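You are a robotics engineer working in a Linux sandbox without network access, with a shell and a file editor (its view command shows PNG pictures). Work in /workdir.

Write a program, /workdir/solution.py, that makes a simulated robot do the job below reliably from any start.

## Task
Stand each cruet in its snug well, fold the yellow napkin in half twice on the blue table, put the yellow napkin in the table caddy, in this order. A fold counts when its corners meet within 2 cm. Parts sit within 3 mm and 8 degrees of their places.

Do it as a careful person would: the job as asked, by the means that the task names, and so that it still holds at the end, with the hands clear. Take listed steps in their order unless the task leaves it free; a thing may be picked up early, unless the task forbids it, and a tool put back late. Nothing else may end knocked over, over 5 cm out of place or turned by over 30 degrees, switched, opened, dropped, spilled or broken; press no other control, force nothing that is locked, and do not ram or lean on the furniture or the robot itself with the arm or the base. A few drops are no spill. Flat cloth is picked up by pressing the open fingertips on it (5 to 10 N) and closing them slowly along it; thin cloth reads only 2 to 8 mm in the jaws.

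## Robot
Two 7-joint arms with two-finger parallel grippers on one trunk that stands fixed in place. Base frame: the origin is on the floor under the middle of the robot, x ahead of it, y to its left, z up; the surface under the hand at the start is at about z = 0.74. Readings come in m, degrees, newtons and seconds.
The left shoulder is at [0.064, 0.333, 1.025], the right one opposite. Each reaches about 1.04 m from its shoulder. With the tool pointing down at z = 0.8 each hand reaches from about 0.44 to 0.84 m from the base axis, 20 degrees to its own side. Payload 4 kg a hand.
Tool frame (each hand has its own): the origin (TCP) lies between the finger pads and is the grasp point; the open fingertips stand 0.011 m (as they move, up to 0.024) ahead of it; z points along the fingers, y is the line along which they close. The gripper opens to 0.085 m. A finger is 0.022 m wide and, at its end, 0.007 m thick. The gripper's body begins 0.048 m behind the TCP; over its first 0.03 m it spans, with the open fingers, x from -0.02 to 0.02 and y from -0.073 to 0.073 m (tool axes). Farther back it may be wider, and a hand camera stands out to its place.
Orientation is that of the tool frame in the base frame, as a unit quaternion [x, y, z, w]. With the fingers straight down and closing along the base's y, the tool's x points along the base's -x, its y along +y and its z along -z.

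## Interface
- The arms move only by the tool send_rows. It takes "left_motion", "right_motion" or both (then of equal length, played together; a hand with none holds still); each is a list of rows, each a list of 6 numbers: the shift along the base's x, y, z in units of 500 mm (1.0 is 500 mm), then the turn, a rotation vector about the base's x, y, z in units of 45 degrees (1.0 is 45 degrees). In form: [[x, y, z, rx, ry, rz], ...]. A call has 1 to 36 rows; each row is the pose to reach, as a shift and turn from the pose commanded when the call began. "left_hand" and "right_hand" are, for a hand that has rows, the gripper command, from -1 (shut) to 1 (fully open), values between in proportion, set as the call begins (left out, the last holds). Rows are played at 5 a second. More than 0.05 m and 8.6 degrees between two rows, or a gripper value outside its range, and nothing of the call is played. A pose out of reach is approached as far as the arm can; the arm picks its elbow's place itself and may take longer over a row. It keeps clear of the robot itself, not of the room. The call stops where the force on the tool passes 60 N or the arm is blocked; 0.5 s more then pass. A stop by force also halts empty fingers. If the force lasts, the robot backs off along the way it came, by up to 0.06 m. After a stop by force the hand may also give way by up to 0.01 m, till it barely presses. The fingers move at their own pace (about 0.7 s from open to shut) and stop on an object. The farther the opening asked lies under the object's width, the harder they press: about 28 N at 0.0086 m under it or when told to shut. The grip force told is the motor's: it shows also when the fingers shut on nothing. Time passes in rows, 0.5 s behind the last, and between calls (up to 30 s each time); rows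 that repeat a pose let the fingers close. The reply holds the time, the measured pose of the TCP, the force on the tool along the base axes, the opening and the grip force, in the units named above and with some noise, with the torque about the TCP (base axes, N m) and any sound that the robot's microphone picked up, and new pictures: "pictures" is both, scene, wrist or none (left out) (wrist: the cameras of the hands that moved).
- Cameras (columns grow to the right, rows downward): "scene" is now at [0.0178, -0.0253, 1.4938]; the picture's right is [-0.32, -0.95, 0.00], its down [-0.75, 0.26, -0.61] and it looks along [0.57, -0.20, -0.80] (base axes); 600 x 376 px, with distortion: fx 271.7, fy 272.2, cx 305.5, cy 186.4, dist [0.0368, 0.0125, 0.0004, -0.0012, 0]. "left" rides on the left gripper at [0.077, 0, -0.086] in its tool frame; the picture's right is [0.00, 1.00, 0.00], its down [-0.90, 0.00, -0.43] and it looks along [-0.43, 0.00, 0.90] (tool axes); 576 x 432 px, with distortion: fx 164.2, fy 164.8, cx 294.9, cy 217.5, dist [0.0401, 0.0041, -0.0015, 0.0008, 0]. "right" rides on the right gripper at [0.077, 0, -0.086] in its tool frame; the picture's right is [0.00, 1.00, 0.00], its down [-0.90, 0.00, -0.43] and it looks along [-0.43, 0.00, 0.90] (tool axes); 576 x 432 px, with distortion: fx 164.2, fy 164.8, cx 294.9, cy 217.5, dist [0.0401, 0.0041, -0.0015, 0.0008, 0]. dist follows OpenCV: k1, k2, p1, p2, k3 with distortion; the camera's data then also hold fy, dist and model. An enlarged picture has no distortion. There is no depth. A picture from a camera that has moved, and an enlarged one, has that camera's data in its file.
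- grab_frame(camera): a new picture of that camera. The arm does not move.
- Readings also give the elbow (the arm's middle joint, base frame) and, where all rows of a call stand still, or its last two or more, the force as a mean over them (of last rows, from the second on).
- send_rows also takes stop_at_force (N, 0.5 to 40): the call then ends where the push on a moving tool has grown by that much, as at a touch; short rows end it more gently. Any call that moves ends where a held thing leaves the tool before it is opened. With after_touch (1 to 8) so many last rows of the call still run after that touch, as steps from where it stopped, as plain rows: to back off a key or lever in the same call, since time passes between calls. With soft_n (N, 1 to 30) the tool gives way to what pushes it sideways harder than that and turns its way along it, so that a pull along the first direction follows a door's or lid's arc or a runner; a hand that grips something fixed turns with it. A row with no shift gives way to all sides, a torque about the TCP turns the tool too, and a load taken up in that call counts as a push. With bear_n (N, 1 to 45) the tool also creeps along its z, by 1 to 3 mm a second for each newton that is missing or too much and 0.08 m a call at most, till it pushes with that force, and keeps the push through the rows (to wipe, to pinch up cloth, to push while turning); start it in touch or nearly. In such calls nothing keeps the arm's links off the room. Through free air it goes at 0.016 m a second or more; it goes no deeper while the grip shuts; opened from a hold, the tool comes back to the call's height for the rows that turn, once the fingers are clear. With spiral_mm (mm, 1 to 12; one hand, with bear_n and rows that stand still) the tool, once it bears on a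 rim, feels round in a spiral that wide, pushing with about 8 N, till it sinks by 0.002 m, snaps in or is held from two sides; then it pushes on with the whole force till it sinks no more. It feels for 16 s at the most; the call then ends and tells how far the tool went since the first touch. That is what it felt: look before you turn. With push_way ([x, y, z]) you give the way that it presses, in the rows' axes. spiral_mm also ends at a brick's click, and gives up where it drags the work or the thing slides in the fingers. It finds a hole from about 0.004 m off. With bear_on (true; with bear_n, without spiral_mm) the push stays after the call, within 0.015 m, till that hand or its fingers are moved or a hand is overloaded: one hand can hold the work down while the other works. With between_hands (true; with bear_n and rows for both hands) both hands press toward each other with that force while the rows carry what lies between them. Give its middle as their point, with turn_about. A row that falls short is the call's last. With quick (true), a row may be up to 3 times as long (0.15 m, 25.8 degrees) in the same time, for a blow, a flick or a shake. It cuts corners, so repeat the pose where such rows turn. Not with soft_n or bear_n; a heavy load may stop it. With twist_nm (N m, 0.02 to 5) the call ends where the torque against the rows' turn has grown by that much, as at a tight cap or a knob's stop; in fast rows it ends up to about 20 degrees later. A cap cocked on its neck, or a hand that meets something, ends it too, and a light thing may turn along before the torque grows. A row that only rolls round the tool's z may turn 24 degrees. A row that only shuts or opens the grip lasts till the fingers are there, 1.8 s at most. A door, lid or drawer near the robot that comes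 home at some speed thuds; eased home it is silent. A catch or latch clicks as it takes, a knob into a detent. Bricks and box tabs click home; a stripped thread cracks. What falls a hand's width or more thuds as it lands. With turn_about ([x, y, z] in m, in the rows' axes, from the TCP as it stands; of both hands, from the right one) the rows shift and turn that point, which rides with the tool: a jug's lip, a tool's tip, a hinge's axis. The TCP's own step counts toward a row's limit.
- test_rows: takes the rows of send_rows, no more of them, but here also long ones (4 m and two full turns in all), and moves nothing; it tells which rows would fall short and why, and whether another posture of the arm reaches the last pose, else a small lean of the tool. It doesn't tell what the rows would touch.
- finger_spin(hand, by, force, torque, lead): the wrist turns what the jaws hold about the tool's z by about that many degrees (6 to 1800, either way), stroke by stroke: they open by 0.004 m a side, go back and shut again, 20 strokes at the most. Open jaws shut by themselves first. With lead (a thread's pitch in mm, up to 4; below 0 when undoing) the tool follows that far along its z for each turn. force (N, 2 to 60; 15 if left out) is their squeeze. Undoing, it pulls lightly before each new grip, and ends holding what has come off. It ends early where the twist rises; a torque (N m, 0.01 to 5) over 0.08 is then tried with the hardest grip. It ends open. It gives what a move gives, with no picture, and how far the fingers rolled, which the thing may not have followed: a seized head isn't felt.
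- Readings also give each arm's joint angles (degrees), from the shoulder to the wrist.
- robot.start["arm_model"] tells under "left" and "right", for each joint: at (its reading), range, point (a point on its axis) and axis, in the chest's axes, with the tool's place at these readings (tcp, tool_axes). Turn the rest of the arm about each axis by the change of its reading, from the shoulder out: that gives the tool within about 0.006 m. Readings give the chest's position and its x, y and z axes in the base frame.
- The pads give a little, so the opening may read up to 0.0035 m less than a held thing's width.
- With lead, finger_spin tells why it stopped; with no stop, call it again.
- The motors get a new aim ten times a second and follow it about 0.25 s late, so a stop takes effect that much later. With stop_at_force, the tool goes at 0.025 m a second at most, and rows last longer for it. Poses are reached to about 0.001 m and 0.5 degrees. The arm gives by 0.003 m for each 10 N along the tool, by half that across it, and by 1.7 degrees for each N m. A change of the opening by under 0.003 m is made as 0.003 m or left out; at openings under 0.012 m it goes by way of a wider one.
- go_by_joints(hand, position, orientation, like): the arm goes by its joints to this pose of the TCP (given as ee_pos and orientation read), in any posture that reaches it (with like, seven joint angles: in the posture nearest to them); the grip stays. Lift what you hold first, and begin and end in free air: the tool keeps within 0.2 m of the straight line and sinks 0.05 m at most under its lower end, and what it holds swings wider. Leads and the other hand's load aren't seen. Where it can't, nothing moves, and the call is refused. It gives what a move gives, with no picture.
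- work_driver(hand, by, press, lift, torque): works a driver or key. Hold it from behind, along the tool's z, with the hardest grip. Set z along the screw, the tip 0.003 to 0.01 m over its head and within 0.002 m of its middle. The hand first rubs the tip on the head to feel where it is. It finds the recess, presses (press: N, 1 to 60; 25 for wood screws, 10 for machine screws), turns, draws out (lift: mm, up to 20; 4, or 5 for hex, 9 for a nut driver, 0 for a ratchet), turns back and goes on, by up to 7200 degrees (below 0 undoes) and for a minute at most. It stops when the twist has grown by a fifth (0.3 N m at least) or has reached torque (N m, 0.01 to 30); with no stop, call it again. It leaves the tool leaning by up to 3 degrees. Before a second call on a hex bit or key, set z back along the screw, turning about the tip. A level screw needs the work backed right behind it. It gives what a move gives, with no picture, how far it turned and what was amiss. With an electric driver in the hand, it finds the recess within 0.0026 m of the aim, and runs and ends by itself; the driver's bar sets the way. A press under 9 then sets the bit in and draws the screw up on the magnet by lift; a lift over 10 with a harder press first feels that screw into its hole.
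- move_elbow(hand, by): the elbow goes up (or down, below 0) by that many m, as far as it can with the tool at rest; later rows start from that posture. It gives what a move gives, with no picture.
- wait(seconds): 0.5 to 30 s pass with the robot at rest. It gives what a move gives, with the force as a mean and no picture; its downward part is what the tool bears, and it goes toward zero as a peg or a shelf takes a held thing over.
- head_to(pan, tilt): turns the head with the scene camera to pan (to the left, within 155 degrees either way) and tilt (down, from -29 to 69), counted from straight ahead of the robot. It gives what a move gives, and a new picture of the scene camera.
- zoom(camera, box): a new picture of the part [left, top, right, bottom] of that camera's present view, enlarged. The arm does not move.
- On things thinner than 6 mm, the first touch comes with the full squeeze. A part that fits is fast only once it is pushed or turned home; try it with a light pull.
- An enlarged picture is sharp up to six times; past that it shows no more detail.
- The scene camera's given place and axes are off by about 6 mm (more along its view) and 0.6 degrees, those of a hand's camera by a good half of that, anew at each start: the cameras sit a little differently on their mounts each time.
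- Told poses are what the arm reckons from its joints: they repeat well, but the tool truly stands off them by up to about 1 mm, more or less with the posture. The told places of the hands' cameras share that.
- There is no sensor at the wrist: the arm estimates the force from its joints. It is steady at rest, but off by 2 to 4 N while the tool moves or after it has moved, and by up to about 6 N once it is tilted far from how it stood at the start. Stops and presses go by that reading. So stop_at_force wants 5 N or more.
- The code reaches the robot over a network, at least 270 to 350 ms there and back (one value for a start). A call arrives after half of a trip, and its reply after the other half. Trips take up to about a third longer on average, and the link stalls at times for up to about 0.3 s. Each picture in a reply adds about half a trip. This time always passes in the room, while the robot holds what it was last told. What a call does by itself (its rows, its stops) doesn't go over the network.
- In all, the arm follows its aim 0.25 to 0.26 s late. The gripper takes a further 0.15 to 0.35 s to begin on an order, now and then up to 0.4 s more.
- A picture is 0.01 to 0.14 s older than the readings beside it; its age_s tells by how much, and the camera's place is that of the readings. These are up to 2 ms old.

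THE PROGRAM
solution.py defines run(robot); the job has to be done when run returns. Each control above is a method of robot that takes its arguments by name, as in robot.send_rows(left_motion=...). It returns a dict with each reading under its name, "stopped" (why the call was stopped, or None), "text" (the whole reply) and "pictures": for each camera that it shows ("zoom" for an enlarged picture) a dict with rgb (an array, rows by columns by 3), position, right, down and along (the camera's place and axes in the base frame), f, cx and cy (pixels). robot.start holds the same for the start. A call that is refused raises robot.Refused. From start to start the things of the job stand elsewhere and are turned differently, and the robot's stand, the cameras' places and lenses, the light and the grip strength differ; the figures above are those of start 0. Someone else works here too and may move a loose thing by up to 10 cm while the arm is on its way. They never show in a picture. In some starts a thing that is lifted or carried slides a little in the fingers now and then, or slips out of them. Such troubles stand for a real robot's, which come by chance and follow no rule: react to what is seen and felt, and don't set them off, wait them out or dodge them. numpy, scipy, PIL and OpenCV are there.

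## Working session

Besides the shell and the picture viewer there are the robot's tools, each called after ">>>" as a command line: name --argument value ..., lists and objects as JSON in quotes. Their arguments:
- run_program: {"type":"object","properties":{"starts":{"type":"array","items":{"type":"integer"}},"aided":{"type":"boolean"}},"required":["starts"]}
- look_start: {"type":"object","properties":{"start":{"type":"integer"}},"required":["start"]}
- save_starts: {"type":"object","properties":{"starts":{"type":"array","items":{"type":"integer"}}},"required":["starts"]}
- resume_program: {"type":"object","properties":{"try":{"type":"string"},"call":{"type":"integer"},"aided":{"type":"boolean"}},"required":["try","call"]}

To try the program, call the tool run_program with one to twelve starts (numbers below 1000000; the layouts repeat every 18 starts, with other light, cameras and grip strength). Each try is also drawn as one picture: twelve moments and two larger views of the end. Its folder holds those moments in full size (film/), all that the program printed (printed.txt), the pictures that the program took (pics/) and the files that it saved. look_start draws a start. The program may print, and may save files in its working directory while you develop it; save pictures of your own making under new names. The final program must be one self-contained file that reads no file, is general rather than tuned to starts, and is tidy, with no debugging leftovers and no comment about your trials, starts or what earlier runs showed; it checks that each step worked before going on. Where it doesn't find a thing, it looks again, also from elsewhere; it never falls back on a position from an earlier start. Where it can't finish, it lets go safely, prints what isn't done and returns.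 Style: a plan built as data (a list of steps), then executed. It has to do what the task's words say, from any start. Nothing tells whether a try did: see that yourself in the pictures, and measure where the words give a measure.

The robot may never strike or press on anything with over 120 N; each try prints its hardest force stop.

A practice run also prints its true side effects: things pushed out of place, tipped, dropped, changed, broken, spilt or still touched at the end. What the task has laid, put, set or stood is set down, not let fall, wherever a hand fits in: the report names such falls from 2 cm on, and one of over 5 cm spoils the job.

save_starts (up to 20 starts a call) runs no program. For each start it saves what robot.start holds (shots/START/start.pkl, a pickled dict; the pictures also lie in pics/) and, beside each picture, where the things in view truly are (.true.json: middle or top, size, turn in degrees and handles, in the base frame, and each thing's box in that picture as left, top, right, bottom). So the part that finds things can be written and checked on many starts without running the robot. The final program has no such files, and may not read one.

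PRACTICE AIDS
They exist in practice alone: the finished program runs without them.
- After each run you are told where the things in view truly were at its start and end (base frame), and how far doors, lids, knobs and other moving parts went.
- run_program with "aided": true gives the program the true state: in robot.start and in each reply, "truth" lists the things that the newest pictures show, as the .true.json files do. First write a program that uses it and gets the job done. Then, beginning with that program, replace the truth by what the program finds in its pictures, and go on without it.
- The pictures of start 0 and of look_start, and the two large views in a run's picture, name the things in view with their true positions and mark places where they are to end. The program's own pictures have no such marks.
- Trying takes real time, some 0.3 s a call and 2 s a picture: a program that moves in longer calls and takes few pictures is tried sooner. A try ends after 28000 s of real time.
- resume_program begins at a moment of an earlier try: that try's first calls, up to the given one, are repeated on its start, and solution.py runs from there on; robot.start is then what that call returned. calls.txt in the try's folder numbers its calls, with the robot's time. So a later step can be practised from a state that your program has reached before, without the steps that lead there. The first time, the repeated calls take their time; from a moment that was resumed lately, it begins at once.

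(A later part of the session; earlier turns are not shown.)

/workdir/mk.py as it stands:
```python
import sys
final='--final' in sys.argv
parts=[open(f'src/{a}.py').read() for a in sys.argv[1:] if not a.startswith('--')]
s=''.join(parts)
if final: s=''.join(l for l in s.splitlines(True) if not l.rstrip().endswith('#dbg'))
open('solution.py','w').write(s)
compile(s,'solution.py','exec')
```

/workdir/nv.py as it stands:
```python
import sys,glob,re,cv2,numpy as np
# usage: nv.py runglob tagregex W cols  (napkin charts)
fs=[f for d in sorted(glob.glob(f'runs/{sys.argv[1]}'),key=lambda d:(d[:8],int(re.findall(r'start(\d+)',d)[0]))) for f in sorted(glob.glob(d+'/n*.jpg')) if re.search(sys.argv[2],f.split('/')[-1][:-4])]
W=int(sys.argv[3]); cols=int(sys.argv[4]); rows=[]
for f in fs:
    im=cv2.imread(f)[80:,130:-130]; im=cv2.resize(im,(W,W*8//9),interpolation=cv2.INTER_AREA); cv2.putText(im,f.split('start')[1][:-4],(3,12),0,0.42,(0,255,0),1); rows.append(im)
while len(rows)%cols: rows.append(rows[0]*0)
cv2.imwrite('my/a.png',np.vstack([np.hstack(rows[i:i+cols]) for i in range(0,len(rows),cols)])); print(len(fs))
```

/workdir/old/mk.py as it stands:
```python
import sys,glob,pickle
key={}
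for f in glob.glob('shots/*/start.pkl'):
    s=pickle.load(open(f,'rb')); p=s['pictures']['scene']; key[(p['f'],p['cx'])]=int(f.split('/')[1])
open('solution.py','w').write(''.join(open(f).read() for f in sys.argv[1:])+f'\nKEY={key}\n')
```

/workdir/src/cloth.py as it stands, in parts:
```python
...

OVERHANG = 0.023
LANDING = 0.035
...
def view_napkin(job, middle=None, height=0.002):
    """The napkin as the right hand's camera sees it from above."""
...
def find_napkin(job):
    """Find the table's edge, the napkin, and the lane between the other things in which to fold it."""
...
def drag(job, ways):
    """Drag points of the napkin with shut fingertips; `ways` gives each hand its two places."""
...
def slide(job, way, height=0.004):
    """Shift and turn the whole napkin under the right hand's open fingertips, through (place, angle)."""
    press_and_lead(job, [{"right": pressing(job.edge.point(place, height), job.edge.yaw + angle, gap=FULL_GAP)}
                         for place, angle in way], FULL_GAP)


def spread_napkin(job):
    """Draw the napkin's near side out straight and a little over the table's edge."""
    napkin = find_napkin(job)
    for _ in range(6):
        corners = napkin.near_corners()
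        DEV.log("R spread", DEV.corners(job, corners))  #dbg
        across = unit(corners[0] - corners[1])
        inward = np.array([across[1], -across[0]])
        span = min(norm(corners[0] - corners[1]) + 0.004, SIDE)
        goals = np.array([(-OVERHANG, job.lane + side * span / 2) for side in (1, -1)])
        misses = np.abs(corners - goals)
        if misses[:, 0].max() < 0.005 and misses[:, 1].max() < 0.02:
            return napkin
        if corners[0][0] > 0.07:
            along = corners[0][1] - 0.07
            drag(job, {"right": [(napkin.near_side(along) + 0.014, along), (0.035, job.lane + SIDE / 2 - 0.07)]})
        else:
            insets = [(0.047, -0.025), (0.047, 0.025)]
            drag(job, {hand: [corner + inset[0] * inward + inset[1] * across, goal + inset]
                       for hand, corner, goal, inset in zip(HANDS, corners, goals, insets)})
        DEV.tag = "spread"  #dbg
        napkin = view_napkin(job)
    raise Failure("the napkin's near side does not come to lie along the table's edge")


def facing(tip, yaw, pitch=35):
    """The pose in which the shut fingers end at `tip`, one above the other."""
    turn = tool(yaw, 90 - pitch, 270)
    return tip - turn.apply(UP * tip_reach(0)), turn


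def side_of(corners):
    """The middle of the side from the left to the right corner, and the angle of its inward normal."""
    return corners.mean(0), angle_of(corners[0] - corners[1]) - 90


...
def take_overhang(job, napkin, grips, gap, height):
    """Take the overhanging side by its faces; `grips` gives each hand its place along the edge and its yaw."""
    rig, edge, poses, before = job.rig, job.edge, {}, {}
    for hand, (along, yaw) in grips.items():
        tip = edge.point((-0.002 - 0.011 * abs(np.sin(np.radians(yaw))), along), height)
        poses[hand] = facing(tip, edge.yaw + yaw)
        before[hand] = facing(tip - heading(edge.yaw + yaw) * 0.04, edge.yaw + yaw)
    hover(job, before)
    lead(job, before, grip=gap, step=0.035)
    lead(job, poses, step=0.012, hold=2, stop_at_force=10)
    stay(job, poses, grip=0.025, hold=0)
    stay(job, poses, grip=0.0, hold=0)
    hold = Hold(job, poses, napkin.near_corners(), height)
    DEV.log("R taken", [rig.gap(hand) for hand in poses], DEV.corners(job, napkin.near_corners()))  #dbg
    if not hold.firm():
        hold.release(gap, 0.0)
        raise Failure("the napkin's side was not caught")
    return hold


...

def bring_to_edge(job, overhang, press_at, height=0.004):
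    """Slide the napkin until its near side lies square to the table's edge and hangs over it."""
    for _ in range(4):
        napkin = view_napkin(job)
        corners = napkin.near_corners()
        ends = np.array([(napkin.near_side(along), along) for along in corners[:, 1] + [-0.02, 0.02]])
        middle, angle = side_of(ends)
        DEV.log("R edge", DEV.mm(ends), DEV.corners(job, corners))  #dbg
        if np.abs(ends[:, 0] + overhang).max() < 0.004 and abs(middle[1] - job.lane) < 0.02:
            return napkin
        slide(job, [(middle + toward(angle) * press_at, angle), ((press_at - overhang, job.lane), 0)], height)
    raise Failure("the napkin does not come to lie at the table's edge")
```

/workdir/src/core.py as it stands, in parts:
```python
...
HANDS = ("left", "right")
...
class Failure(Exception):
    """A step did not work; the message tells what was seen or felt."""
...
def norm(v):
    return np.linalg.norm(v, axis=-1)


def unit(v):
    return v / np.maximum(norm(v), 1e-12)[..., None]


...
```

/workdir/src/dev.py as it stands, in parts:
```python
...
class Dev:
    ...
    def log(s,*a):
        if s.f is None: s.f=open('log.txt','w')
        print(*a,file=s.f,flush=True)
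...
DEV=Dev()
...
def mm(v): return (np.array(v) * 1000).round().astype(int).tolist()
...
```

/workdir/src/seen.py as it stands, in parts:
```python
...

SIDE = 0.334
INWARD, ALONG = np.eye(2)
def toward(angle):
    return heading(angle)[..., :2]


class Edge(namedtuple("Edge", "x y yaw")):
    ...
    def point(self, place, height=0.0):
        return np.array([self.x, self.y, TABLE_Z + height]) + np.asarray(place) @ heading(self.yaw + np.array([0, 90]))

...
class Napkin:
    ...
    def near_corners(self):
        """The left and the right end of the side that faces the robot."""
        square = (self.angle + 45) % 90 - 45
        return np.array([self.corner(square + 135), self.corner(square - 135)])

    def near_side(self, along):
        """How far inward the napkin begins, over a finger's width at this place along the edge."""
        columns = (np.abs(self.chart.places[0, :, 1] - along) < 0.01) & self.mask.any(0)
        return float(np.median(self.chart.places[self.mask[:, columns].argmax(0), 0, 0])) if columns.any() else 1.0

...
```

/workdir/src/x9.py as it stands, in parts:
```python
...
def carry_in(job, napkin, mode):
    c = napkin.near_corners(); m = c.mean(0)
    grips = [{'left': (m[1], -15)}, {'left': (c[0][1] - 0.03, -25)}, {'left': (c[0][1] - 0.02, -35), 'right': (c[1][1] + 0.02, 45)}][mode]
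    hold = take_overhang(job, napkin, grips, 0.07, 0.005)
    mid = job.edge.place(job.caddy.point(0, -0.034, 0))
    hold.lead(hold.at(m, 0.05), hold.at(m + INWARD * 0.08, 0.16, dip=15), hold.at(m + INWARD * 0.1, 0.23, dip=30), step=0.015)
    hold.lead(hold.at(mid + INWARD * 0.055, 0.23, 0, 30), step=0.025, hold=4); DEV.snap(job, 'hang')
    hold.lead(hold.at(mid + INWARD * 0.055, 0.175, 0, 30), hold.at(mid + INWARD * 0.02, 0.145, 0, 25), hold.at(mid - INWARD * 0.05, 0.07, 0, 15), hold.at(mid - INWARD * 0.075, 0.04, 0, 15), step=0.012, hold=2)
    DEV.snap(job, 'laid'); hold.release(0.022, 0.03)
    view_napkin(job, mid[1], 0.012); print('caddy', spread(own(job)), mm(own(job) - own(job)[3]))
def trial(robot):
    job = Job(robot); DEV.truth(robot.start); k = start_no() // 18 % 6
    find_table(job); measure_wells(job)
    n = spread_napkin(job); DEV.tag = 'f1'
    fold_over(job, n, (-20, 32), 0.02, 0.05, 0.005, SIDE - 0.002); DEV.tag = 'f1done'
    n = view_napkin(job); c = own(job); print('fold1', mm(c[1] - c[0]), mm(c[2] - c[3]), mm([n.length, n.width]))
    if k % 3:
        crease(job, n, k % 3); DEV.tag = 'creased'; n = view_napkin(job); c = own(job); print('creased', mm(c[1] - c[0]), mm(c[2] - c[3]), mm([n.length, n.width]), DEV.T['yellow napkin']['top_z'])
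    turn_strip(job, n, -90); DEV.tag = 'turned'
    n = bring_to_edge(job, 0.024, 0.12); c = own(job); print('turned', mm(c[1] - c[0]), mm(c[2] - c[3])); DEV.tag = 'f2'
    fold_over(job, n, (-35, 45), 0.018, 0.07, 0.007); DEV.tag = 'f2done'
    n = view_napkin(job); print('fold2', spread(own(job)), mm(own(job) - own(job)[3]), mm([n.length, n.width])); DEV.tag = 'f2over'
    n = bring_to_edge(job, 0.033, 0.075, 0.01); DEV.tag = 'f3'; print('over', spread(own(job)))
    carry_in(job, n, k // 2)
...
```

View /workdir/my/a.png

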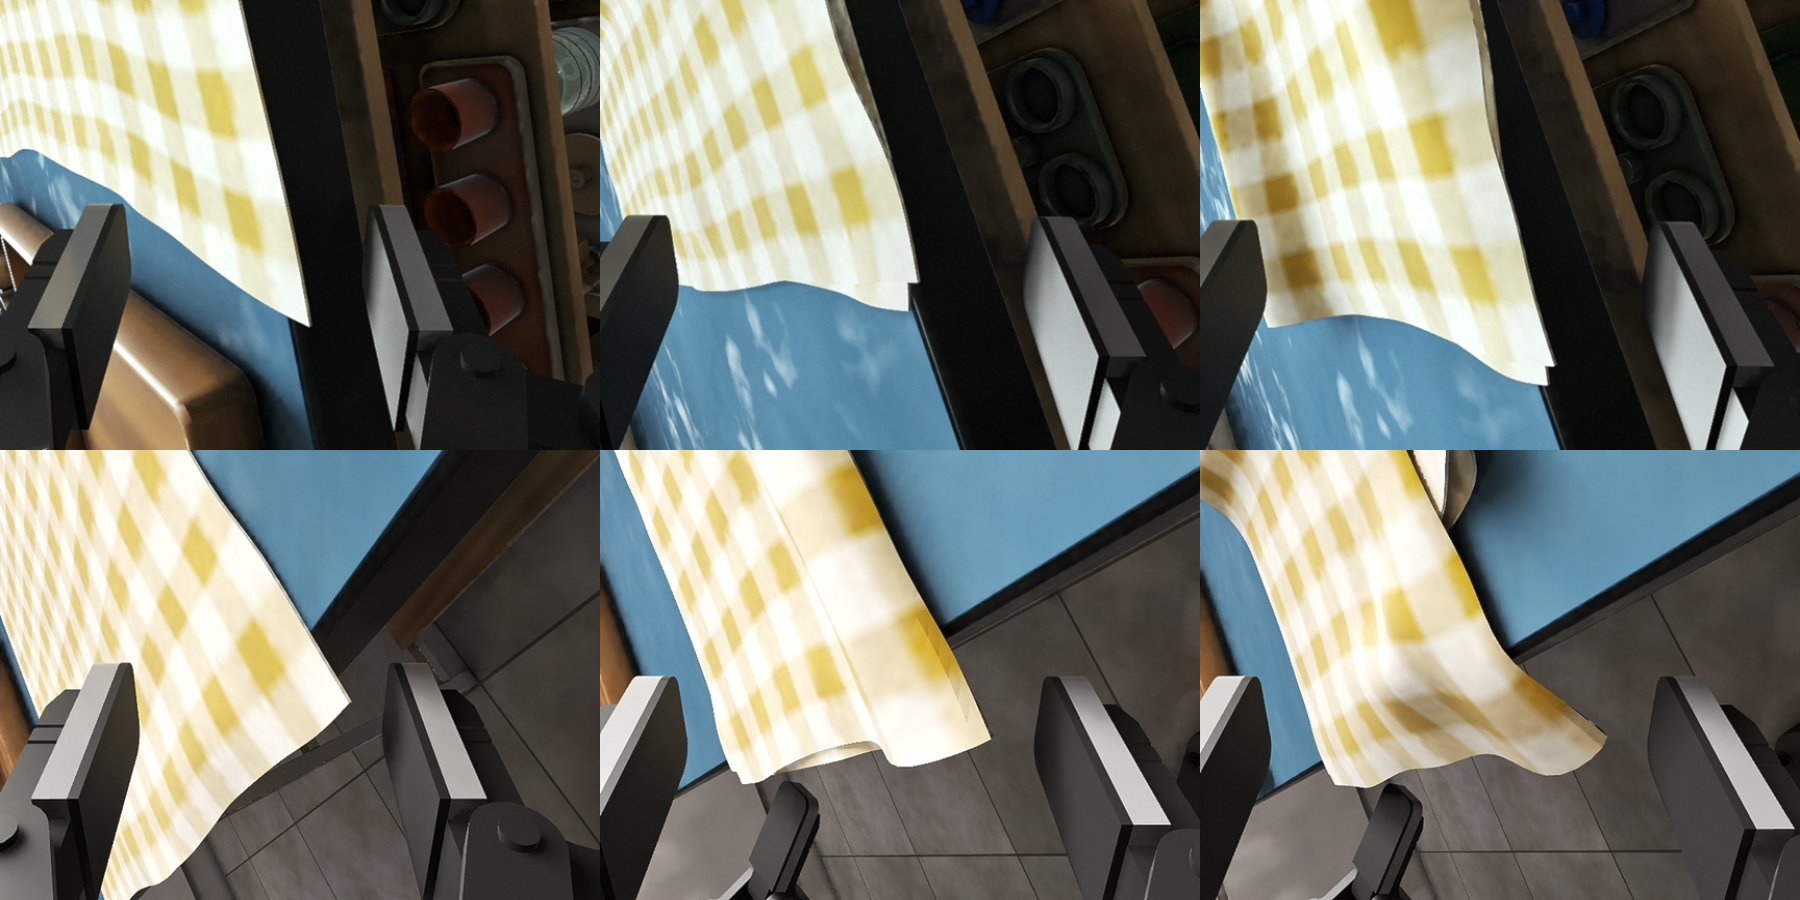

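```bash
cd /workdir; sed -i 's/^SIDE = 0.334/SIDE = 0.34/' src/seen.py; sed -i 's/^OVERHANG = 0.023/OVERHANG = 0.02/; s/tip = edge.point((-0.002 - 0.011/tip = edge.point((0.003 - 0.011/' src/cloth.py; sed -i 's/0.02, 0.05, 0.005, SIDE/0.023, 0.05, 0.006, SIDE/; s/bring_to_edge(job, 0.024, 0.12)/bring_to_edge(job, 0.022, 0.12)/; s/bring_to_edge(job, 0.033/bring_to_edge(job, 0.03/; s/0.018, 0.07, 0.007)/0.022, 0.07, 0.007)/; s/grips, 0.07, 0.005/grips, 0.07, 0.006/' src/x9.py; python mk.py core dev sight seen cruets cloth x9
```

```text
(no output)
```

>>> run_program --starts '[0,18,36,54,72,90]' --aided true

```text
start 0: the program ran to its end; ended at 236 s after 79 calls; force stops 0; side effects: none; picture: runs/026_start0/film.png
truly, at the start (base frame, m): table caddy middle [0.61, 0.027, 0.753], turned -91.0 degrees; oil cruet middle [0.687, -0.572, 0.798], turned 10.0 degrees; vinegar cruet middle [0.732, -0.641, 0.793], turned -144.0 degrees; mustard cruet middle [0.613, -0.571, 0.776], turned 31.0 degrees; salt cruet middle [0.618, -0.639, 0.782], turned -41.0 degrees; pepper cruet middle [0.552, -0.595, 0.779], turned -15.0 degrees; herb cruet middle [0.484, -0.691, 0.77], turned -21.0 degrees; yellow napkin middle [0.66, -0.336, 0.749], its own corners [[0.79, -0.19, 0.741], [0.648, -0.19, 0.741], [0.512, -0.48, 0.741], [0.683, -0.476, 0.741]], 48% lying open; blue table top [0.813, -0.26, 0.74], turned -90.0 degrees; table caddy top [0.577, 0.028, 0.747], turned -91.0 degrees; cork tray middle [0.628, -0.61, 0.747], turned -90.0 degrees
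truly, at the end (base frame, m): table caddy middle [0.61, 0.027, 0.753], turned -91.0 degrees; oil cruet middle [0.687, -0.572, 0.798], turned 10.0 degrees; vinegar cruet middle [0.732, -0.641, 0.793], turned -144.0 degrees; mustard cruet middle [0.613, -0.571, 0.776], turned 31.0 degrees; salt cruet middle [0.618, -0.639, 0.782], turned -41.0 degrees; pepper cruet middle [0.552, -0.595, 0.779], turned -15.0 degrees; herb cruet middle [0.484, -0.691, 0.77], turned -21.0 degrees; yellow napkin middle [0.541, -0.331, 0.734], its own corners [[0.727, -0.17, 0.741], [0.425, -0.166, 0.7], [0.432, -0.485, 0.66], [0.622, -0.467, 0.741]], 78% lying open; blue table top [0.813, -0.26, 0.74], turned -90.0 degrees; table caddy top [0.577, 0.028, 0.747], turned -91.0 degrees; cork tray middle [0.628, -0.61, 0.747], turned -90.0 degrees
FAILED the napkin's near side does not come to lie along the table's edge

start 18: the program ran to its end; ended at 243 s after 78 calls; force stops 0; side effects: none; picture: runs/026_start18/film.png
truly, at the start (base frame, m): table caddy middle [0.61, 0.027, 0.753], turned -91.0 degrees; oil cruet middle [0.687, -0.572, 0.798], turned 10.0 degrees; vinegar cruet middle [0.732, -0.641, 0.793], turned -144.0 degrees; mustard cruet middle [0.613, -0.571, 0.776], turned 31.0 degrees; salt cruet middle [0.618, -0.639, 0.782], turned -41.0 degrees; pepper cruet middle [0.552, -0.595, 0.779], turned -15.0 degrees; herb cruet middle [0.484, -0.691, 0.77], turned -21.0 degrees; yellow napkin middle [0.66, -0.337, 0.749], its own corners [[0.79, -0.19, 0.741], [0.648, -0.19, 0.741], [0.512, -0.48, 0.741], [0.683, -0.477, 0.741]], 48% lying open; blue table top [0.813, -0.26, 0.74], turned -90.0 degrees; table caddy top [0.577, 0.028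, 0.747], turned -91.0 degrees; cork tray middle [0.628, -0.61, 0.747], turned -90.0 degrees
truly, at the end (base frame, m): table caddy middle [0.61, 0.027, 0.753], turned -91.0 degrees; oil cruet middle [0.687, -0.572, 0.798], turned 10.0 degrees; vinegar cruet middle [0.732, -0.641, 0.793], turned -144.0 degrees; mustard cruet middle [0.613, -0.571, 0.776], turned 31.0 degrees; salt cruet middle [0.618, -0.639, 0.782], turned -41.0 degrees; pepper cruet middle [0.552, -0.595, 0.779], turned -15.0 degrees; herb cruet middle [0.484, -0.691, 0.77], turned -21.0 degrees; yellow napkin middle [0.549, -0.328, 0.736], its own corners [[0.734, -0.162, 0.741], [0.421, -0.165, 0.709], [0.431, -0.489, 0.675], [0.634, -0.465, 0.741]], 80% lying open; blue table top [0.813, -0.26, 0.74], turned -90.0 degrees; table caddy top [0.577, 0.028, 0.747], turned -91.0 degrees; cork tray middle [0.628, -0.61, 0.747], turned -90.0 degrees
FAILED the napkin's near side does not come to lie along the table's edge

start 36: the program ran to its end; ended at 240 s after 78 calls; force stops 0; side effects: none; picture: runs/026_start36/film.png
truly, at the start (base frame, m): table caddy middle [0.61, 0.027, 0.753], turned -91.0 degrees; oil cruet middle [0.687, -0.572, 0.798], turned 10.0 degrees; vinegar cruet middle [0.732, -0.641, 0.793], turned -144.0 degrees; mustard cruet middle [0.613, -0.571, 0.776], turned 31.0 degrees; salt cruet middle [0.618, -0.639, 0.782], turned -41.0 degrees; pepper cruet middle [0.552, -0.595, 0.779], turned -15.0 degrees; herb cruet middle [0.484, -0.691, 0.77], turned -21.0 degrees; yellow napkin middle [0.66, -0.337, 0.749], its own corners [[0.79, -0.19, 0.741], [0.648, -0.19, 0.741], [0.512, -0.48, 0.741], [0.683, -0.477, 0.741]], 48% lying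 open; blue table top [0.813, -0.26, 0.74], turned -90.0 degrees; table caddy top [0.577, 0.028, 0.747], turned -91.0 degrees; cork tray middle [0.628, -0.61, 0.747], turned -90.0 degrees
truly, at the end (base frame, m): table caddy middle [0.61, 0.027, 0.753], turned -91.0 degrees; oil cruet middle [0.687, -0.572, 0.798], turned 10.0 degrees; vinegar cruet middle [0.732, -0.641, 0.793], turned -144.0 degrees; mustard cruet middle [0.613, -0.571, 0.776], turned 31.0 degrees; salt cruet middle [0.618, -0.639, 0.782], turned -41.0 degrees; pepper cruet middle [0.552, -0.595, 0.779], turned -15.0 degrees; herb cruet middle [0.484, -0.691, 0.77], turned -21.0 degrees; yellow napkin middle [0.555, -0.327, 0.738], its own corners [[0.738, -0.159, 0.741], [0.423, -0.164, 0.716], [0.424, -0.491, 0.686], [0.641, -0.463, 0.741]], 82% lying open; blue table top [0.813, -0.26, 0.74], turned -90.0 degrees; table caddy top [0.577, 0.028, 0.747], turned -91.0 degrees; cork tray middle [0.628, -0.61, 0.747], turned -90.0 degrees
FAILED the napkin's near side does not come to lie along the table's edge

start 54: the program ran to its end; ended at 234 s after 78 calls; force stops 0; side effects: none; picture: runs/026_start54/film.png
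truly, at the start (base frame, m): table caddy middle [0.61, 0.027, 0.753], turned -91.0 degrees; oil cruet middle [0.687, -0.572, 0.798], turned 10.0 degrees; vinegar cruet middle [0.732, -0.641, 0.793], turned -144.0 degrees; mustard cruet middle [0.613, -0.571, 0.776], turned 31.0 degrees; salt cruet middle [0.618, -0.639, 0.782], turned -41.0 degrees; pepper cruet middle [0.552, -0.595, 0.779], turned -15.0 degrees; herb cruet middle [0.484, -0.691, 0.77], turned -21.0 degrees; yellow napkin middle [0.66, -0.337, 0.749], its own corners [[0.79, -0.19, 0.741], [0.648, -0.19, 0.741], [0.512, -0.48, 0.741], [0.683, -0.477, 0.741]], 48% lying open; blue table top [0.813, -0.26, 0.74], turned -90.0 degrees; table caddy top [0.577, 0.028, 0.747], turned -91.0 degrees; cork tray middle [0.628, -0.61, 0.747], turned -90.0 degrees
truly, at the end (base frame, m): table caddy middle [0.61, 0.027, 0.753], turned -91.0 degrees; oil cruet middle [0.687, -0.572, 0.798], turned 10.0 degrees; vinegar cruet middle [0.732, -0.641, 0.793], turned -144.0 degrees; mustard cruet middle [0.613, -0.571, 0.776], turned 31.0 degrees; salt cruet middle [0.618, -0.639, 0.782], turned -41.0 degrees; pepper cruet middle [0.552, -0.595, 0.779], turned -15.0 degrees; herb cruet middle [0.484, -0.691, 0.77], turned -21.0 degrees; yellow napkin middle [0.555, -0.331, 0.738], its own corners [[0.741, -0.167, 0.741], [0.421, -0.168, 0.721], [0.423, -0.49, 0.682], [0.638, -0.468, 0.741]], 82% lying open; blue table top [0.813, -0.26, 0.74], turned -90.0 degrees; table caddy top [0.577, 0.028, 0.747], turned -91.0 degrees; cork tray middle [0.628, -0.61, 0.747], turned -90.0 degrees
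FAILED the napkin's near side does not come to lie along the table's edge

start 72: the program ran to its end; ended at 241 s after 78 calls; force stops 0; side effects: none; picture: runs/026_start72/film.png
truly, at the start (base frame, m): table caddy middle [0.61, 0.027, 0.753], turned -91.0 degrees; oil cruet middle [0.687, -0.572, 0.798], turned 10.0 degrees; vinegar cruet middle [0.732, -0.641, 0.793], turned -144.0 degrees; mustard cruet middle [0.613, -0.571, 0.776], turned 31.0 degrees; salt cruet middle [0.618, -0.639, 0.782], turned -41.0 degrees; pepper cruet middle [0.552, -0.595, 0.779], turned -15.0 degrees; herb cruet middle [0.484, -0.691, 0.77], turned -21.0 degrees; yellow napkin middle [0.66, -0.337, 0.749], its own corners [[0.79, -0.19, 0.741], [0.648, -0.19, 0.741], [0.512, -0.48, 0.741], [0.683, -0.477, 0.741]], 48% lying open; blue table top [0.813, -0.26, 0.74], turned -90.0 degrees; table caddy top [0.577, 0.028, 0.747], turned -91.0 degrees
truly, at the end (base frame, m): table caddy middle [0.61, 0.027, 0.753], turned -91.0 degrees; oil cruet middle [0.687, -0.572, 0.798], turned 10.0 degrees; vinegar cruet middle [0.732, -0.641, 0.793], turned -144.0 degrees; mustard cruet middle [0.613, -0.571, 0.776], turned 31.0 degrees; salt cruet middle [0.618, -0.639, 0.782], turned -41.0 degrees; pepper cruet middle [0.552, -0.595, 0.779], turned -15.0 degrees; herb cruet middle [0.484, -0.691, 0.77], turned -21.0 degrees; yellow napkin middle [0.549, -0.331, 0.736], its own corners [[0.735, -0.167, 0.741], [0.421, -0.165, 0.714], [0.433, -0.489, 0.673], [0.631, -0.468, 0.741]], 80% lying open; blue table top [0.813, -0.26, 0.74], turned -90.0 degrees; table caddy top [0.577, 0.028, 0.747], turned -91.0 degrees; cork tray middle [0.628, -0.61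, 0.747], turned -90.0 degrees
FAILED the napkin's near side does not come to lie along the table's edge

start 90: the program ran to its end; ended at 239 s after 78 calls; force stops 0; side effects: none; picture: runs/026_start90/film.png
truly, at the start (base frame, m): table caddy middle [0.61, 0.027, 0.753], turned -91.0 degrees; oil cruet middle [0.687, -0.572, 0.798], turned 10.0 degrees; vinegar cruet middle [0.732, -0.641, 0.793], turned -144.0 degrees; mustard cruet middle [0.613, -0.571, 0.776], turned 31.0 degrees; salt cruet middle [0.618, -0.639, 0.782], turned -41.0 degrees; pepper cruet middle [0.552, -0.595, 0.779], turned -15.0 degrees; herb cruet middle [0.484, -0.691, 0.77], turned -21.0 degrees; yellow napkin middle [0.66, -0.336, 0.749], its own corners [[0.79, -0.19, 0.741], [0.648, -0.19, 0.741], [0.512, -0.48, 0.741], [0.683, -0.476, 0.741]], 48% lying open; blue table top [0.813, -0.26, 0.74], turned -90.0 degrees; table caddy top [0.577, 0.028, 0.747], turned -91.0 degrees; cork tray middle [0.628, -0.61, 0.747], turned -90.0 degrees
truly, at the end (base frame, m): table caddy middle [0.61, 0.027, 0.753], turned -91.0 degrees; oil cruet middle [0.687, -0.572, 0.798], turned 10.0 degrees; vinegar cruet middle [0.732, -0.641, 0.793], turned -144.0 degrees; mustard cruet middle [0.613, -0.571, 0.776], turned 31.0 degrees; salt cruet middle [0.618, -0.639, 0.782], turned -41.0 degrees; pepper cruet middle [0.552, -0.595, 0.779], turned -15.0 degrees; herb cruet middle [0.484, -0.691, 0.77], turned -21.0 degrees; yellow napkin middle [0.545, -0.328, 0.735], its own corners [[0.728, -0.161, 0.741], [0.426, -0.165, 0.699], [0.433, -0.491, 0.672], [0.63, -0.464, 0.741]], 79% lying open; blue table top [0.813, -0.26, 0.74], turned -90.0 degrees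; table caddy top [0.577, 0.028, 0.747], turned -91.0 degrees; cork tray middle [0.628, -0.61, 0.747], turned -90.0 degrees
FAILED the napkin's near side does not come to lie along the table's edge
```

```bash
cd /workdir; grep "^R" runs/026_start18/log.txt | cut -c1-170 | head -50; python nv.py '026_*' '_(f1|f1done|creased|f2done|f3)$' 360 5
```

```text
R lane Edge(x=np.float64(0.4395034184258771), y=np.float64(0.0), yaw=np.float64(-0.0891535175636681)) -0.5249888764491961 -0.12298887644919576 -0.32398887644919594
R spread [[209, -186], [70, -480]] true [[351, -189, 1], [209, -190, 1], [73, -480, 1], [244, -477, 1]]
R spread [[55, -152], [-14, -472]] true [[339, -175, 1], [55, -153, 1], [-19, -469, -9], [239, -473, 1]]
R spread [[-16, -156], [-7, -481]] true [[318, -143, 1], [-17, -162, -3], [-21, -482, -25], [229, -453, 1]]
R spread [[-18, -157], [-11, -487]] true [[310, -148, 1], [-20, -165, -7], [-20, -488, -35], [219, -456, 1]]
R spread [[-21, -156], [-6, -488]] true [[306, -152, 1], [-20, -165, -10], [-15, -488, -45], [213, -459, 1]]
R spread [[-7, -161], [-10, -490]] true [[302, -162, 1], [-17, -167, -20], [-14, -492, -53], [202, -465, 1]]Traceback (most recent call last):
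  File "/workdir/nv.py", line 8, in <module>
    cv2.imwrite('my/a.png',np.vstack([np.hstack(rows[i:i+cols]) for i in range(0,len(rows),cols)])); print(len(fs))
                           ~~~~~~~~~^^^^^^^^^^^^^^^^^^^^^^^^^^^^^^^^^^^^^^^^^^^^^^^^^^^^^^^^^^^^^^
    return _nx.concatenate(arrs, 0, dtype=dtype, casting=casting)
           ~~~~~~~~~~~~~~~^^^^^^^^^^^^^^^^^^^^^^^^^^^^^^^^^^^^^^^
ValueError: need at least one array to concatenate
```

View /workdir/my/a.png

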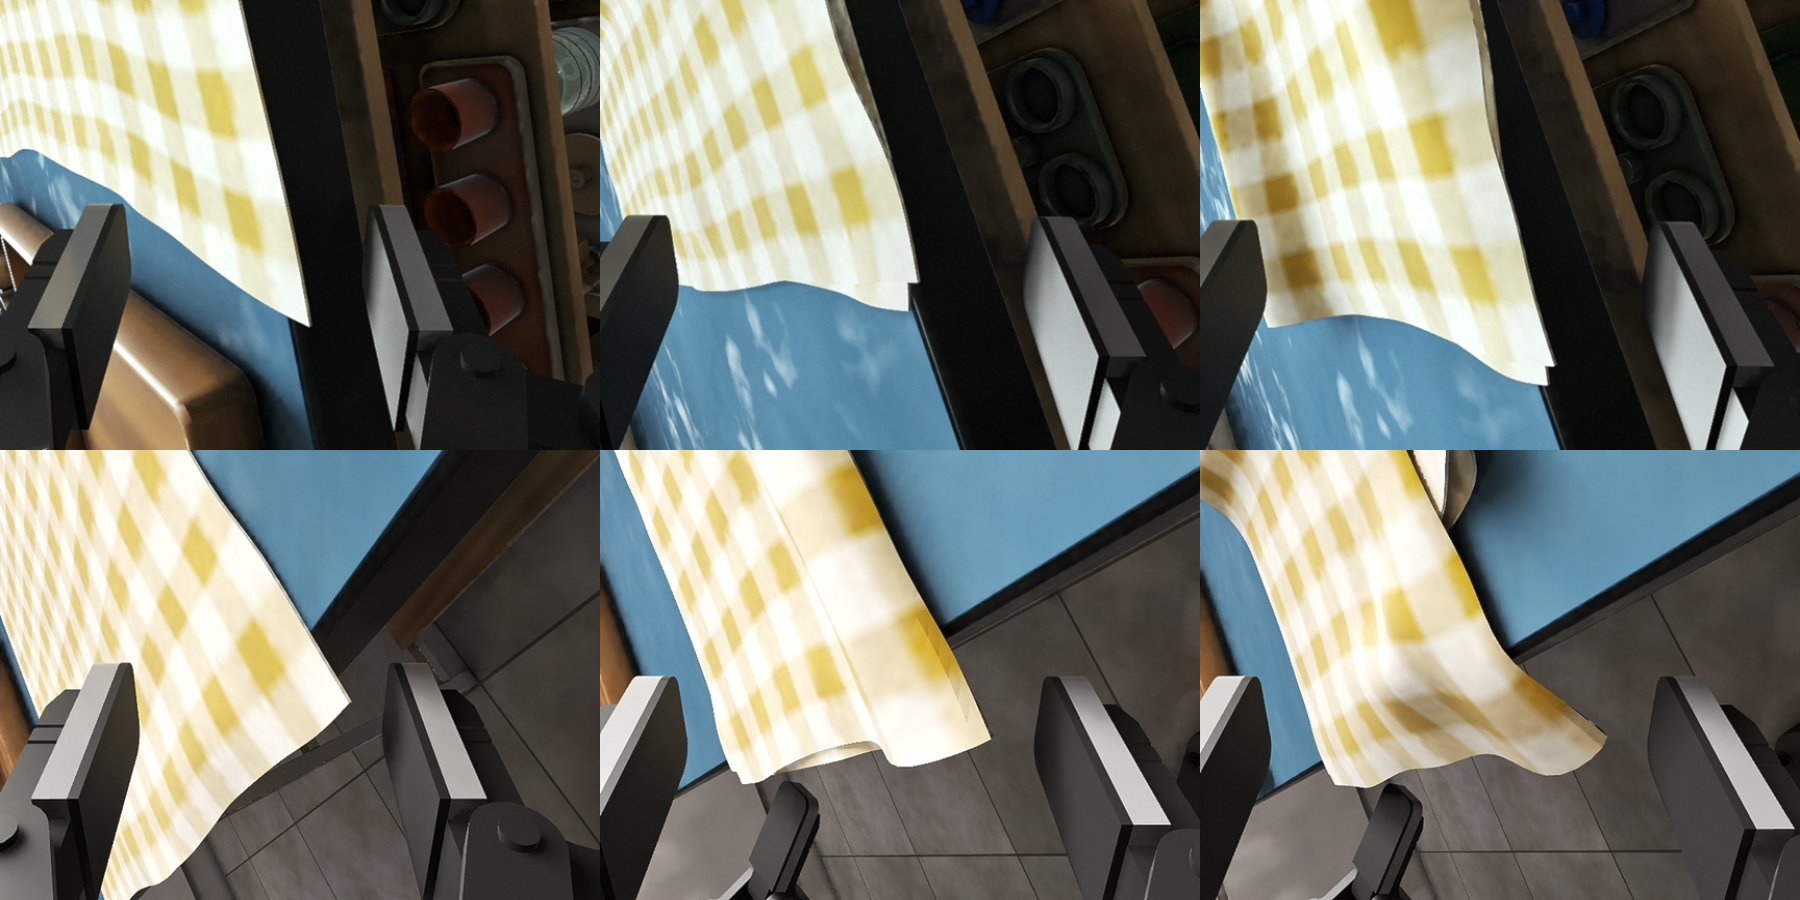

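```bash
cd /workdir; python - <<'EOF'
s=open('/workdir/src/cloth.py').read()
a=s.index('def spread_napkin(job)'); b=s.index('def facing(')
s=s[:a]+'''def spread_napkin(job):
    """Draw the napkin's near side out straight and a little over the table's edge.

    What hangs over the edge droops and looks too short, so the last pull is measured on the table.
    """
    napkin, pulled = find_napkin(job), False
    for _ in range(8):
        corners = napkin.near_corners()
        DEV.log("R spread", DEV.corners(job, corners))  #dbg
        if pulled and np.abs(corners[:, 0] + OVERHANG).max() < 0.006:
            return napkin
        pulled = corners[:, 0].min() > -0.008 and corners[:, 0].max() < 0.045
        if corners[0][0] > 0.09:
            along = corners[0][1] - 0.07
            drag(job, {"right": [(napkin.near_side(along) + 0.014, along), (0.055, job.lane + SIDE / 2 - 0.07)]})
        else:
            across, span = unit(corners[0] - corners[1]), min(norm(corners[0] - corners[1]) + 0.004, SIDE)
            inward, goal = np.array([across[1], -across[0]]), -OVERHANG if pulled else 0.015
            drag(job, {hand: [corner + 0.04 * inward - side * 0.025 * across, (goal + 0.04, job.lane + side * (span / 2 - 0.025))]
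                       for hand, corner, side in zip(HANDS, corners, (1, -1))})
        DEV.tag = "spread"  #dbg
        napkin = view_napkin(job)
    raise Failure("the napkin's near side does not come to lie along the table's edge")


'''+s[b:]
a=s.index('def bring_to_edge(')
s=s[:a]+'''def bring_to_edge(job, overhang, press_at, height=0.004):
    """Slide the napkin until its near side lies square to the table's edge and hangs over it."""
    pulled = False
    for _ in range(6):
        napkin = view_napkin(job)
        corners = napkin.near_corners()
        ends = np.array([(napkin.near_side(along), along) for along in corners[:, 1] + [-0.02, 0.02]])
        DEV.log("R edge", DEV.mm(ends), DEV.corners(job, corners))  #dbg
        if pulled and np.abs(ends[:, 0] + min(overhang, 0.02)).max() < 0.008:
            return napkin
        pulled = ends[:, 0].min() > -0.008
        middle, angle = side_of(ends)
        slide(job, [(middle + toward(angle) * press_at, angle), ((press_at + (-overhang if pulled else 0.02), job.lane), 0)], height)
    raise Failure("the napkin does not come to lie at the table's edge")
'''
s=s.replace('OVERHANG = 0.02\n','OVERHANG = 0.017\n').replace('tip = edge.point((0.003 - 0.011','tip = edge.point((0.005 - 0.011')
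open('/workdir/src/cloth.py','w').write(s)
EOF
sed -i 's/bring_to_edge(job, 0.022, 0.12)/bring_to_edge(job, 0.02, 0.12)/; s/bring_to_edge(job, 0.03,/bring_to_edge(job, 0.026,/' src/x9.py; python mk.py core dev sight seen cruets cloth x9; python nv.py '026_start18' '.' 360 5
```

```text
8
```

>>> run_program --starts '[0,18,36,54,72,90]' --aided true

```text
start 0: the program ran to its end; ended at 372 s after 130 calls; force stops 0; side effects: none; picture: runs/027_start0/film.png
truly, at the start (base frame, m): table caddy middle [0.61, 0.027, 0.753], turned -91.0 degrees; oil cruet middle [0.687, -0.572, 0.798], turned 10.0 degrees; vinegar cruet middle [0.732, -0.641, 0.793], turned -144.0 degrees; mustard cruet middle [0.613, -0.571, 0.776], turned 31.0 degrees; salt cruet middle [0.618, -0.639, 0.782], turned -41.0 degrees; pepper cruet middle [0.552, -0.595, 0.779], turned -15.0 degrees; herb cruet middle [0.484, -0.691, 0.77], turned -21.0 degrees; yellow napkin middle [0.66, -0.336, 0.749], its own corners [[0.79, -0.19, 0.741], [0.648, -0.19, 0.741], [0.512, -0.48, 0.741], [0.683, -0.476, 0.741]], 48% lying open; blue table top [0.813, -0.26, 0.74], turned -90.0 degrees; table caddy top [0.577, 0.028, 0.747], turned -91.0 degrees; cork tray middle [0.628, -0.61, 0.747], turned -90.0 degrees
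truly, at the end (base frame, m): table caddy middle [0.61, 0.027, 0.753], turned -91.0 degrees; oil cruet middle [0.687, -0.572, 0.798], turned 10.0 degrees; vinegar cruet middle [0.732, -0.641, 0.793], turned -144.0 degrees; mustard cruet middle [0.613, -0.571, 0.776], turned 31.0 degrees; salt cruet middle [0.618, -0.639, 0.782], turned -41.0 degrees; pepper cruet middle [0.552, -0.595, 0.779], turned -15.0 degrees; herb cruet middle [0.484, -0.691, 0.77], turned -21.0 degrees; yellow napkin middle [0.583, 0.03, 0.75], its own corners [[0.491, 0.11, 0.748], [0.505, 0.103, 0.748], [0.506, 0.111, 0.751], [0.507, 0.104, 0.75]], 26% lying open; blue table top [0.813, -0.26, 0.74], turned -90.0 degrees; table caddy top [0.577, 0.028, 0.747], turned -91.0 degrees
fold1 [24, -3, 1] [-10, -9, 0] [354, 175]
turned [-5, -25, 1] [-8, 11, 1]
fold2 16 [[-12, 10, -2], [1, 1, -2], [-5, 9, 1], [0, 0, 0]] [180, 173]
over 16
caddy 17 [[-16, 6, -2], [-2, -1, -2], [-1, 7, 1], [0, 0, 0]]

start 18: the program ran to its end; ended at 397 s after 142 calls; force stops 0; side effects: none; picture: runs/027_start18/film.png
truly, at the start (base frame, m): table caddy middle [0.61, 0.027, 0.753], turned -91.0 degrees; oil cruet middle [0.687, -0.572, 0.798], turned 10.0 degrees; vinegar cruet middle [0.732, -0.641, 0.793], turned -144.0 degrees; mustard cruet middle [0.613, -0.571, 0.776], turned 31.0 degrees; salt cruet middle [0.618, -0.639, 0.782], turned -41.0 degrees; pepper cruet middle [0.552, -0.595, 0.779], turned -15.0 degrees; herb cruet middle [0.484, -0.691, 0.77], turned -21.0 degrees; yellow napkin middle [0.66, -0.337, 0.749], its own corners [[0.79, -0.19, 0.741], [0.648, -0.19, 0.741], [0.512, -0.48, 0.741], [0.683, -0.477, 0.741]], 48% lying open; blue table top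 [0.813, -0.26, 0.74], turned -90.0 degrees; table caddy top [0.577, 0.028, 0.747], turned -91.0 degrees; cork tray middle [0.628, -0.61, 0.747], turned -90.0 degrees
truly, at the end (base frame, m): table caddy middle [0.61, 0.027, 0.753], turned -91.0 degrees; oil cruet middle [0.687, -0.572, 0.798], turned 10.0 degrees; vinegar cruet middle [0.732, -0.641, 0.793], turned -144.0 degrees; mustard cruet middle [0.613, -0.571, 0.776], turned 31.0 degrees; salt cruet middle [0.618, -0.639, 0.782], turned -41.0 degrees; pepper cruet middle [0.552, -0.595, 0.779], turned -15.0 degrees; herb cruet middle [0.484, -0.691, 0.77], turned -21.0 degrees; yellow napkin middle [0.581, 0.034, 0.75], its own corners [[0.487, 0.11, 0.748], [0.501, 0.101, 0.748], [0.501, 0.114, 0.751], [0.502, 0.107, 0.75]], 27% lying open; blue table top [0.813, -0.26, 0.74], turned -90.0 degrees; table caddy top [0.577, 0.028, 0.747], turned -91.0 degrees
fold1 [23, -4, 1] [-10, -10, 0] [357, 174]
creased [25, -1, 1] [-9, -9, 0] [354, 175] 0.756
turned [-5, -24, 1] [-9, 10, 1]
fold2 15 [[-8, 8, -2], [3, -2, -2], [-4, 7, 1], [0, 0, 0]] [182, 177]
over 14
caddy 17 [[-15, 3, -2], [-1, -6, -2], [-1, 7, 1], [0, 0, 0]]

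start 36: the program ran to its end; ended at 182 s after 60 calls; force stops 0; side effects: yellow napkin is still touched; picture: runs/027_start36/film.png
truly, at the start (base frame, m): table caddy middle [0.61, 0.027, 0.753], turned -91.0 degrees; oil cruet middle [0.687, -0.572, 0.798], turned 10.0 degrees; vinegar cruet middle [0.732, -0.641, 0.793], turned -144.0 degrees; mustard cruet middle [0.613, -0.571, 0.776], turned 31.0 degrees; salt cruet middle [0.618, -0.639, 0.782], turned -41.0 degrees; pepper cruet middle [0.552, -0.595, 0.779], turned -15.0 degrees; herb cruet middle [0.484, -0.691, 0.77], turned -21.0 degrees; yellow napkin middle [0.66, -0.337, 0.749], its own corners [[0.79, -0.19, 0.741], [0.648, -0.19, 0.741], [0.512, -0.48, 0.741], [0.683, -0.477, 0.741]], 48% lying open; blue table top [0.813, -0.26, 0.74], turned -90.0 degrees; table caddy top [0.577, 0.028, 0.747], turned -91.0 degrees; cork tray middle [0.628, -0.61, 0.747], turned -90.0 degrees
truly, at the end (base frame, m): table caddy middle [0.61, 0.027, 0.753], turned -91.0 degrees; oil cruet middle [0.687, -0.572, 0.798], turned 10.0 degrees; vinegar cruet middle [0.732, -0.641, 0.793], turned -144.0 degrees; mustard cruet middle [0.613, -0.571, 0.776], turned 31.0 degrees; salt cruet middle [0.618, -0.639, 0.782], turned -41.0 degrees; pepper cruet middle [0.552, -0.595, 0.779], turned -15.0 degrees; herb cruet middle [0.484, -0.691, 0.77], turned -21.0 degrees; yellow napkin middle [0.412, -0.313, 0.95], its own corners [[0.448, -0.127, 0.789], [0.401, -0.164, 1.123], [0.392, -0.49, 1.115], [0.398, -0.439, 0.79]], 16% lying open; blue table top [0.813, -0.26, 0.74], turned -90.0 degrees; table caddy top [0.577, 0.028, 0.747], turned -91.0 degrees
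FAILED the left hand did not get to its place: out of reach

start 54: the program ran to its end; ended at 376 s after 129 calls; force stops 0; side effects: none; picture: runs/027_start54/film.png
truly, at the start (base frame, m): table caddy middle [0.61, 0.027, 0.753], turned -91.0 degrees; oil cruet middle [0.687, -0.572, 0.798], turned 10.0 degrees; vinegar cruet middle [0.732, -0.641, 0.793], turned -144.0 degrees; mustard cruet middle [0.613, -0.571, 0.776], turned 31.0 degrees; salt cruet middle [0.618, -0.639, 0.782], turned -41.0 degrees; pepper cruet middle [0.552, -0.595, 0.779], turned -15.0 degrees; herb cruet middle [0.484, -0.691, 0.77], turned -21.0 degrees; yellow napkin middle [0.66, -0.337, 0.749], its own corners [[0.79, -0.19, 0.741], [0.648, -0.19, 0.741], [0.512, -0.48, 0.741], [0.683, -0.477, 0.741]], 48% lying open; blue table top [0.813, -0.26, 0.74], turned -90.0 degrees; table caddy top [0.577, 0.028, 0.747], turned -91.0 degrees; cork tray middle [0.628, -0.61, 0.747], turned -90.0 degrees
truly, at the end (base frame, m): table caddy middle [0.61, 0.027, 0.753], turned -91.0 degrees; oil cruet middle [0.687, -0.572, 0.798], turned 10.0 degrees; vinegar cruet middle [0.732, -0.641, 0.793], turned -144.0 degrees; mustard cruet middle [0.613, -0.571, 0.776], turned 31.0 degrees; salt cruet middle [0.618, -0.639, 0.782], turned -41.0 degrees; pepper cruet middle [0.552, -0.595, 0.779], turned -15.0 degrees; herb cruet middle [0.484, -0.691, 0.77], turned -21.0 degrees; yellow napkin middle [0.588, 0.066, 0.756], its own corners [[0.488, 0.111, 0.748], [0.503, 0.111, 0.748], [0.502, 0.114, 0.75], [0.507, 0.105, 0.75]], 22% lying open; blue table top [0.813, -0.26, 0.74], turned -90.0 degrees; table caddy top [0.577, 0.028, 0.747], turned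 -91.0 degrees
fold1 [23, -1, 1] [-12, -8, 0] [355, 174]
turned [-4, -24, 1] [-7, 12, 1]
fold2 14 [[-11, 9, -1], [2, 3, -1], [-5, 10, 1], [0, 0, 0]] [179, 177]
over 15
caddy 20 [[-19, 6, -2], [-4, 6, -2], [-5, 9, 0], [0, 0, 0]]

start 72: the program ran to its end; ended at 184 s after 59 calls; force stops 0; side effects: yellow napkin is still touched; picture: runs/027_start72/film.png
truly, at the start (base frame, m): table caddy middle [0.61, 0.027, 0.753], turned -91.0 degrees; oil cruet middle [0.687, -0.572, 0.798], turned 10.0 degrees; vinegar cruet middle [0.732, -0.641, 0.793], turned -144.0 degrees; mustard cruet middle [0.613, -0.571, 0.776], turned 31.0 degrees; salt cruet middle [0.618, -0.639, 0.782], turned -41.0 degrees; pepper cruet middle [0.552, -0.595, 0.779], turned -15.0 degrees; herb cruet middle [0.484, -0.691, 0.77], turned -21.0 degrees; yellow napkin middle [0.66, -0.337, 0.749], its own corners [[0.79, -0.19, 0.741], [0.648, -0.19, 0.741], [0.512, -0.48, 0.741], [0.683, -0.477, 0.741]], 48% lying open; blue table top [0.813, -0.26, 0.74], turned -90.0 degrees; table caddy top [0.577, 0.028, 0.747], turned -91.0 degrees
truly, at the end (base frame, m): table caddy middle [0.61, 0.027, 0.753], turned -91.0 degrees; oil cruet middle [0.687, -0.572, 0.798], turned 10.0 degrees; vinegar cruet middle [0.732, -0.641, 0.793], turned -144.0 degrees; mustard cruet middle [0.613, -0.571, 0.776], turned 31.0 degrees; salt cruet middle [0.618, -0.639, 0.782], turned -41.0 degrees; pepper cruet middle [0.552, -0.595, 0.779], turned -15.0 degrees; herb cruet middle [0.484, -0.691, 0.77], turned -21.0 degrees; yellow napkin middle [0.417, -0.315, 0.951], its own corners [[0.448, -0.131, 0.788], [0.406, -0.166, 1.121], [0.391, -0.489, 1.116], [0.409,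 -0.446, 0.792]], 17% lying open; blue table top [0.813, -0.26, 0.74], turned -90.0 degrees; table caddy top [0.577, 0.028, 0.747], turned -91.0 degrees
FAILED the left hand did not get to its place: out of reach

start 90: the program ran to its end; ended at 185 s after 59 calls; force stops 0; side effects: yellow napkin is still touched; picture: runs/027_start90/film.png
truly, at the start (base frame, m): table caddy middle [0.61, 0.027, 0.753], turned -91.0 degrees; oil cruet middle [0.687, -0.572, 0.798], turned 10.0 degrees; vinegar cruet middle [0.732, -0.641, 0.793], turned -144.0 degrees; mustard cruet middle [0.613, -0.571, 0.776], turned 31.0 degrees; salt cruet middle [0.618, -0.639, 0.782], turned -41.0 degrees; pepper cruet middle [0.552, -0.595, 0.779], turned -15.0 degrees; herb cruet middle [0.484, -0.691, 0.77], turned -21.0 degrees; yellow napkin middle [0.66, -0.336, 0.749], its own corners [[0.79, -0.19, 0.741], [0.648, -0.19, 0.741], [0.512, -0.48, 0.741], [0.683, -0.476, 0.741]], 48% lying open; blue table top [0.813, -0.26, 0.74], turned -90.0 degrees; table caddy top [0.577, 0.028, 0.747], turned -91.0 degrees; cork tray middle [0.628, -0.61, 0.747], turned -90.0 degrees
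truly, at the end (base frame, m): table caddy middle [0.61, 0.027, 0.753], turned -91.0 degrees; oil cruet middle [0.687, -0.572, 0.798], turned 10.0 degrees; vinegar cruet middle [0.732, -0.641, 0.793], turned -144.0 degrees; mustard cruet middle [0.613, -0.571, 0.776], turned 31.0 degrees; salt cruet middle [0.618, -0.639, 0.782], turned -41.0 degrees; pepper cruet middle [0.552, -0.595, 0.779], turned -15.0 degrees; herb cruet middle [0.484, -0.691, 0.77], turned -21.0 degrees; yellow napkin middle [0.414, -0.317, 0.952], its own corners [[0.445, -0.133, 0.788], [0.401, -0.166, 1.122], [0.391, -0.489, 1.118], [0.406, -0.45, 0.794]], 18% lying open; blue table top [0.813, -0.26, 0.74], turned -90.0 degrees; table caddy top [0.577, 0.028, 0.747], turned -91.0 degrees
FAILED the left hand did not get to its place: out of reach
```

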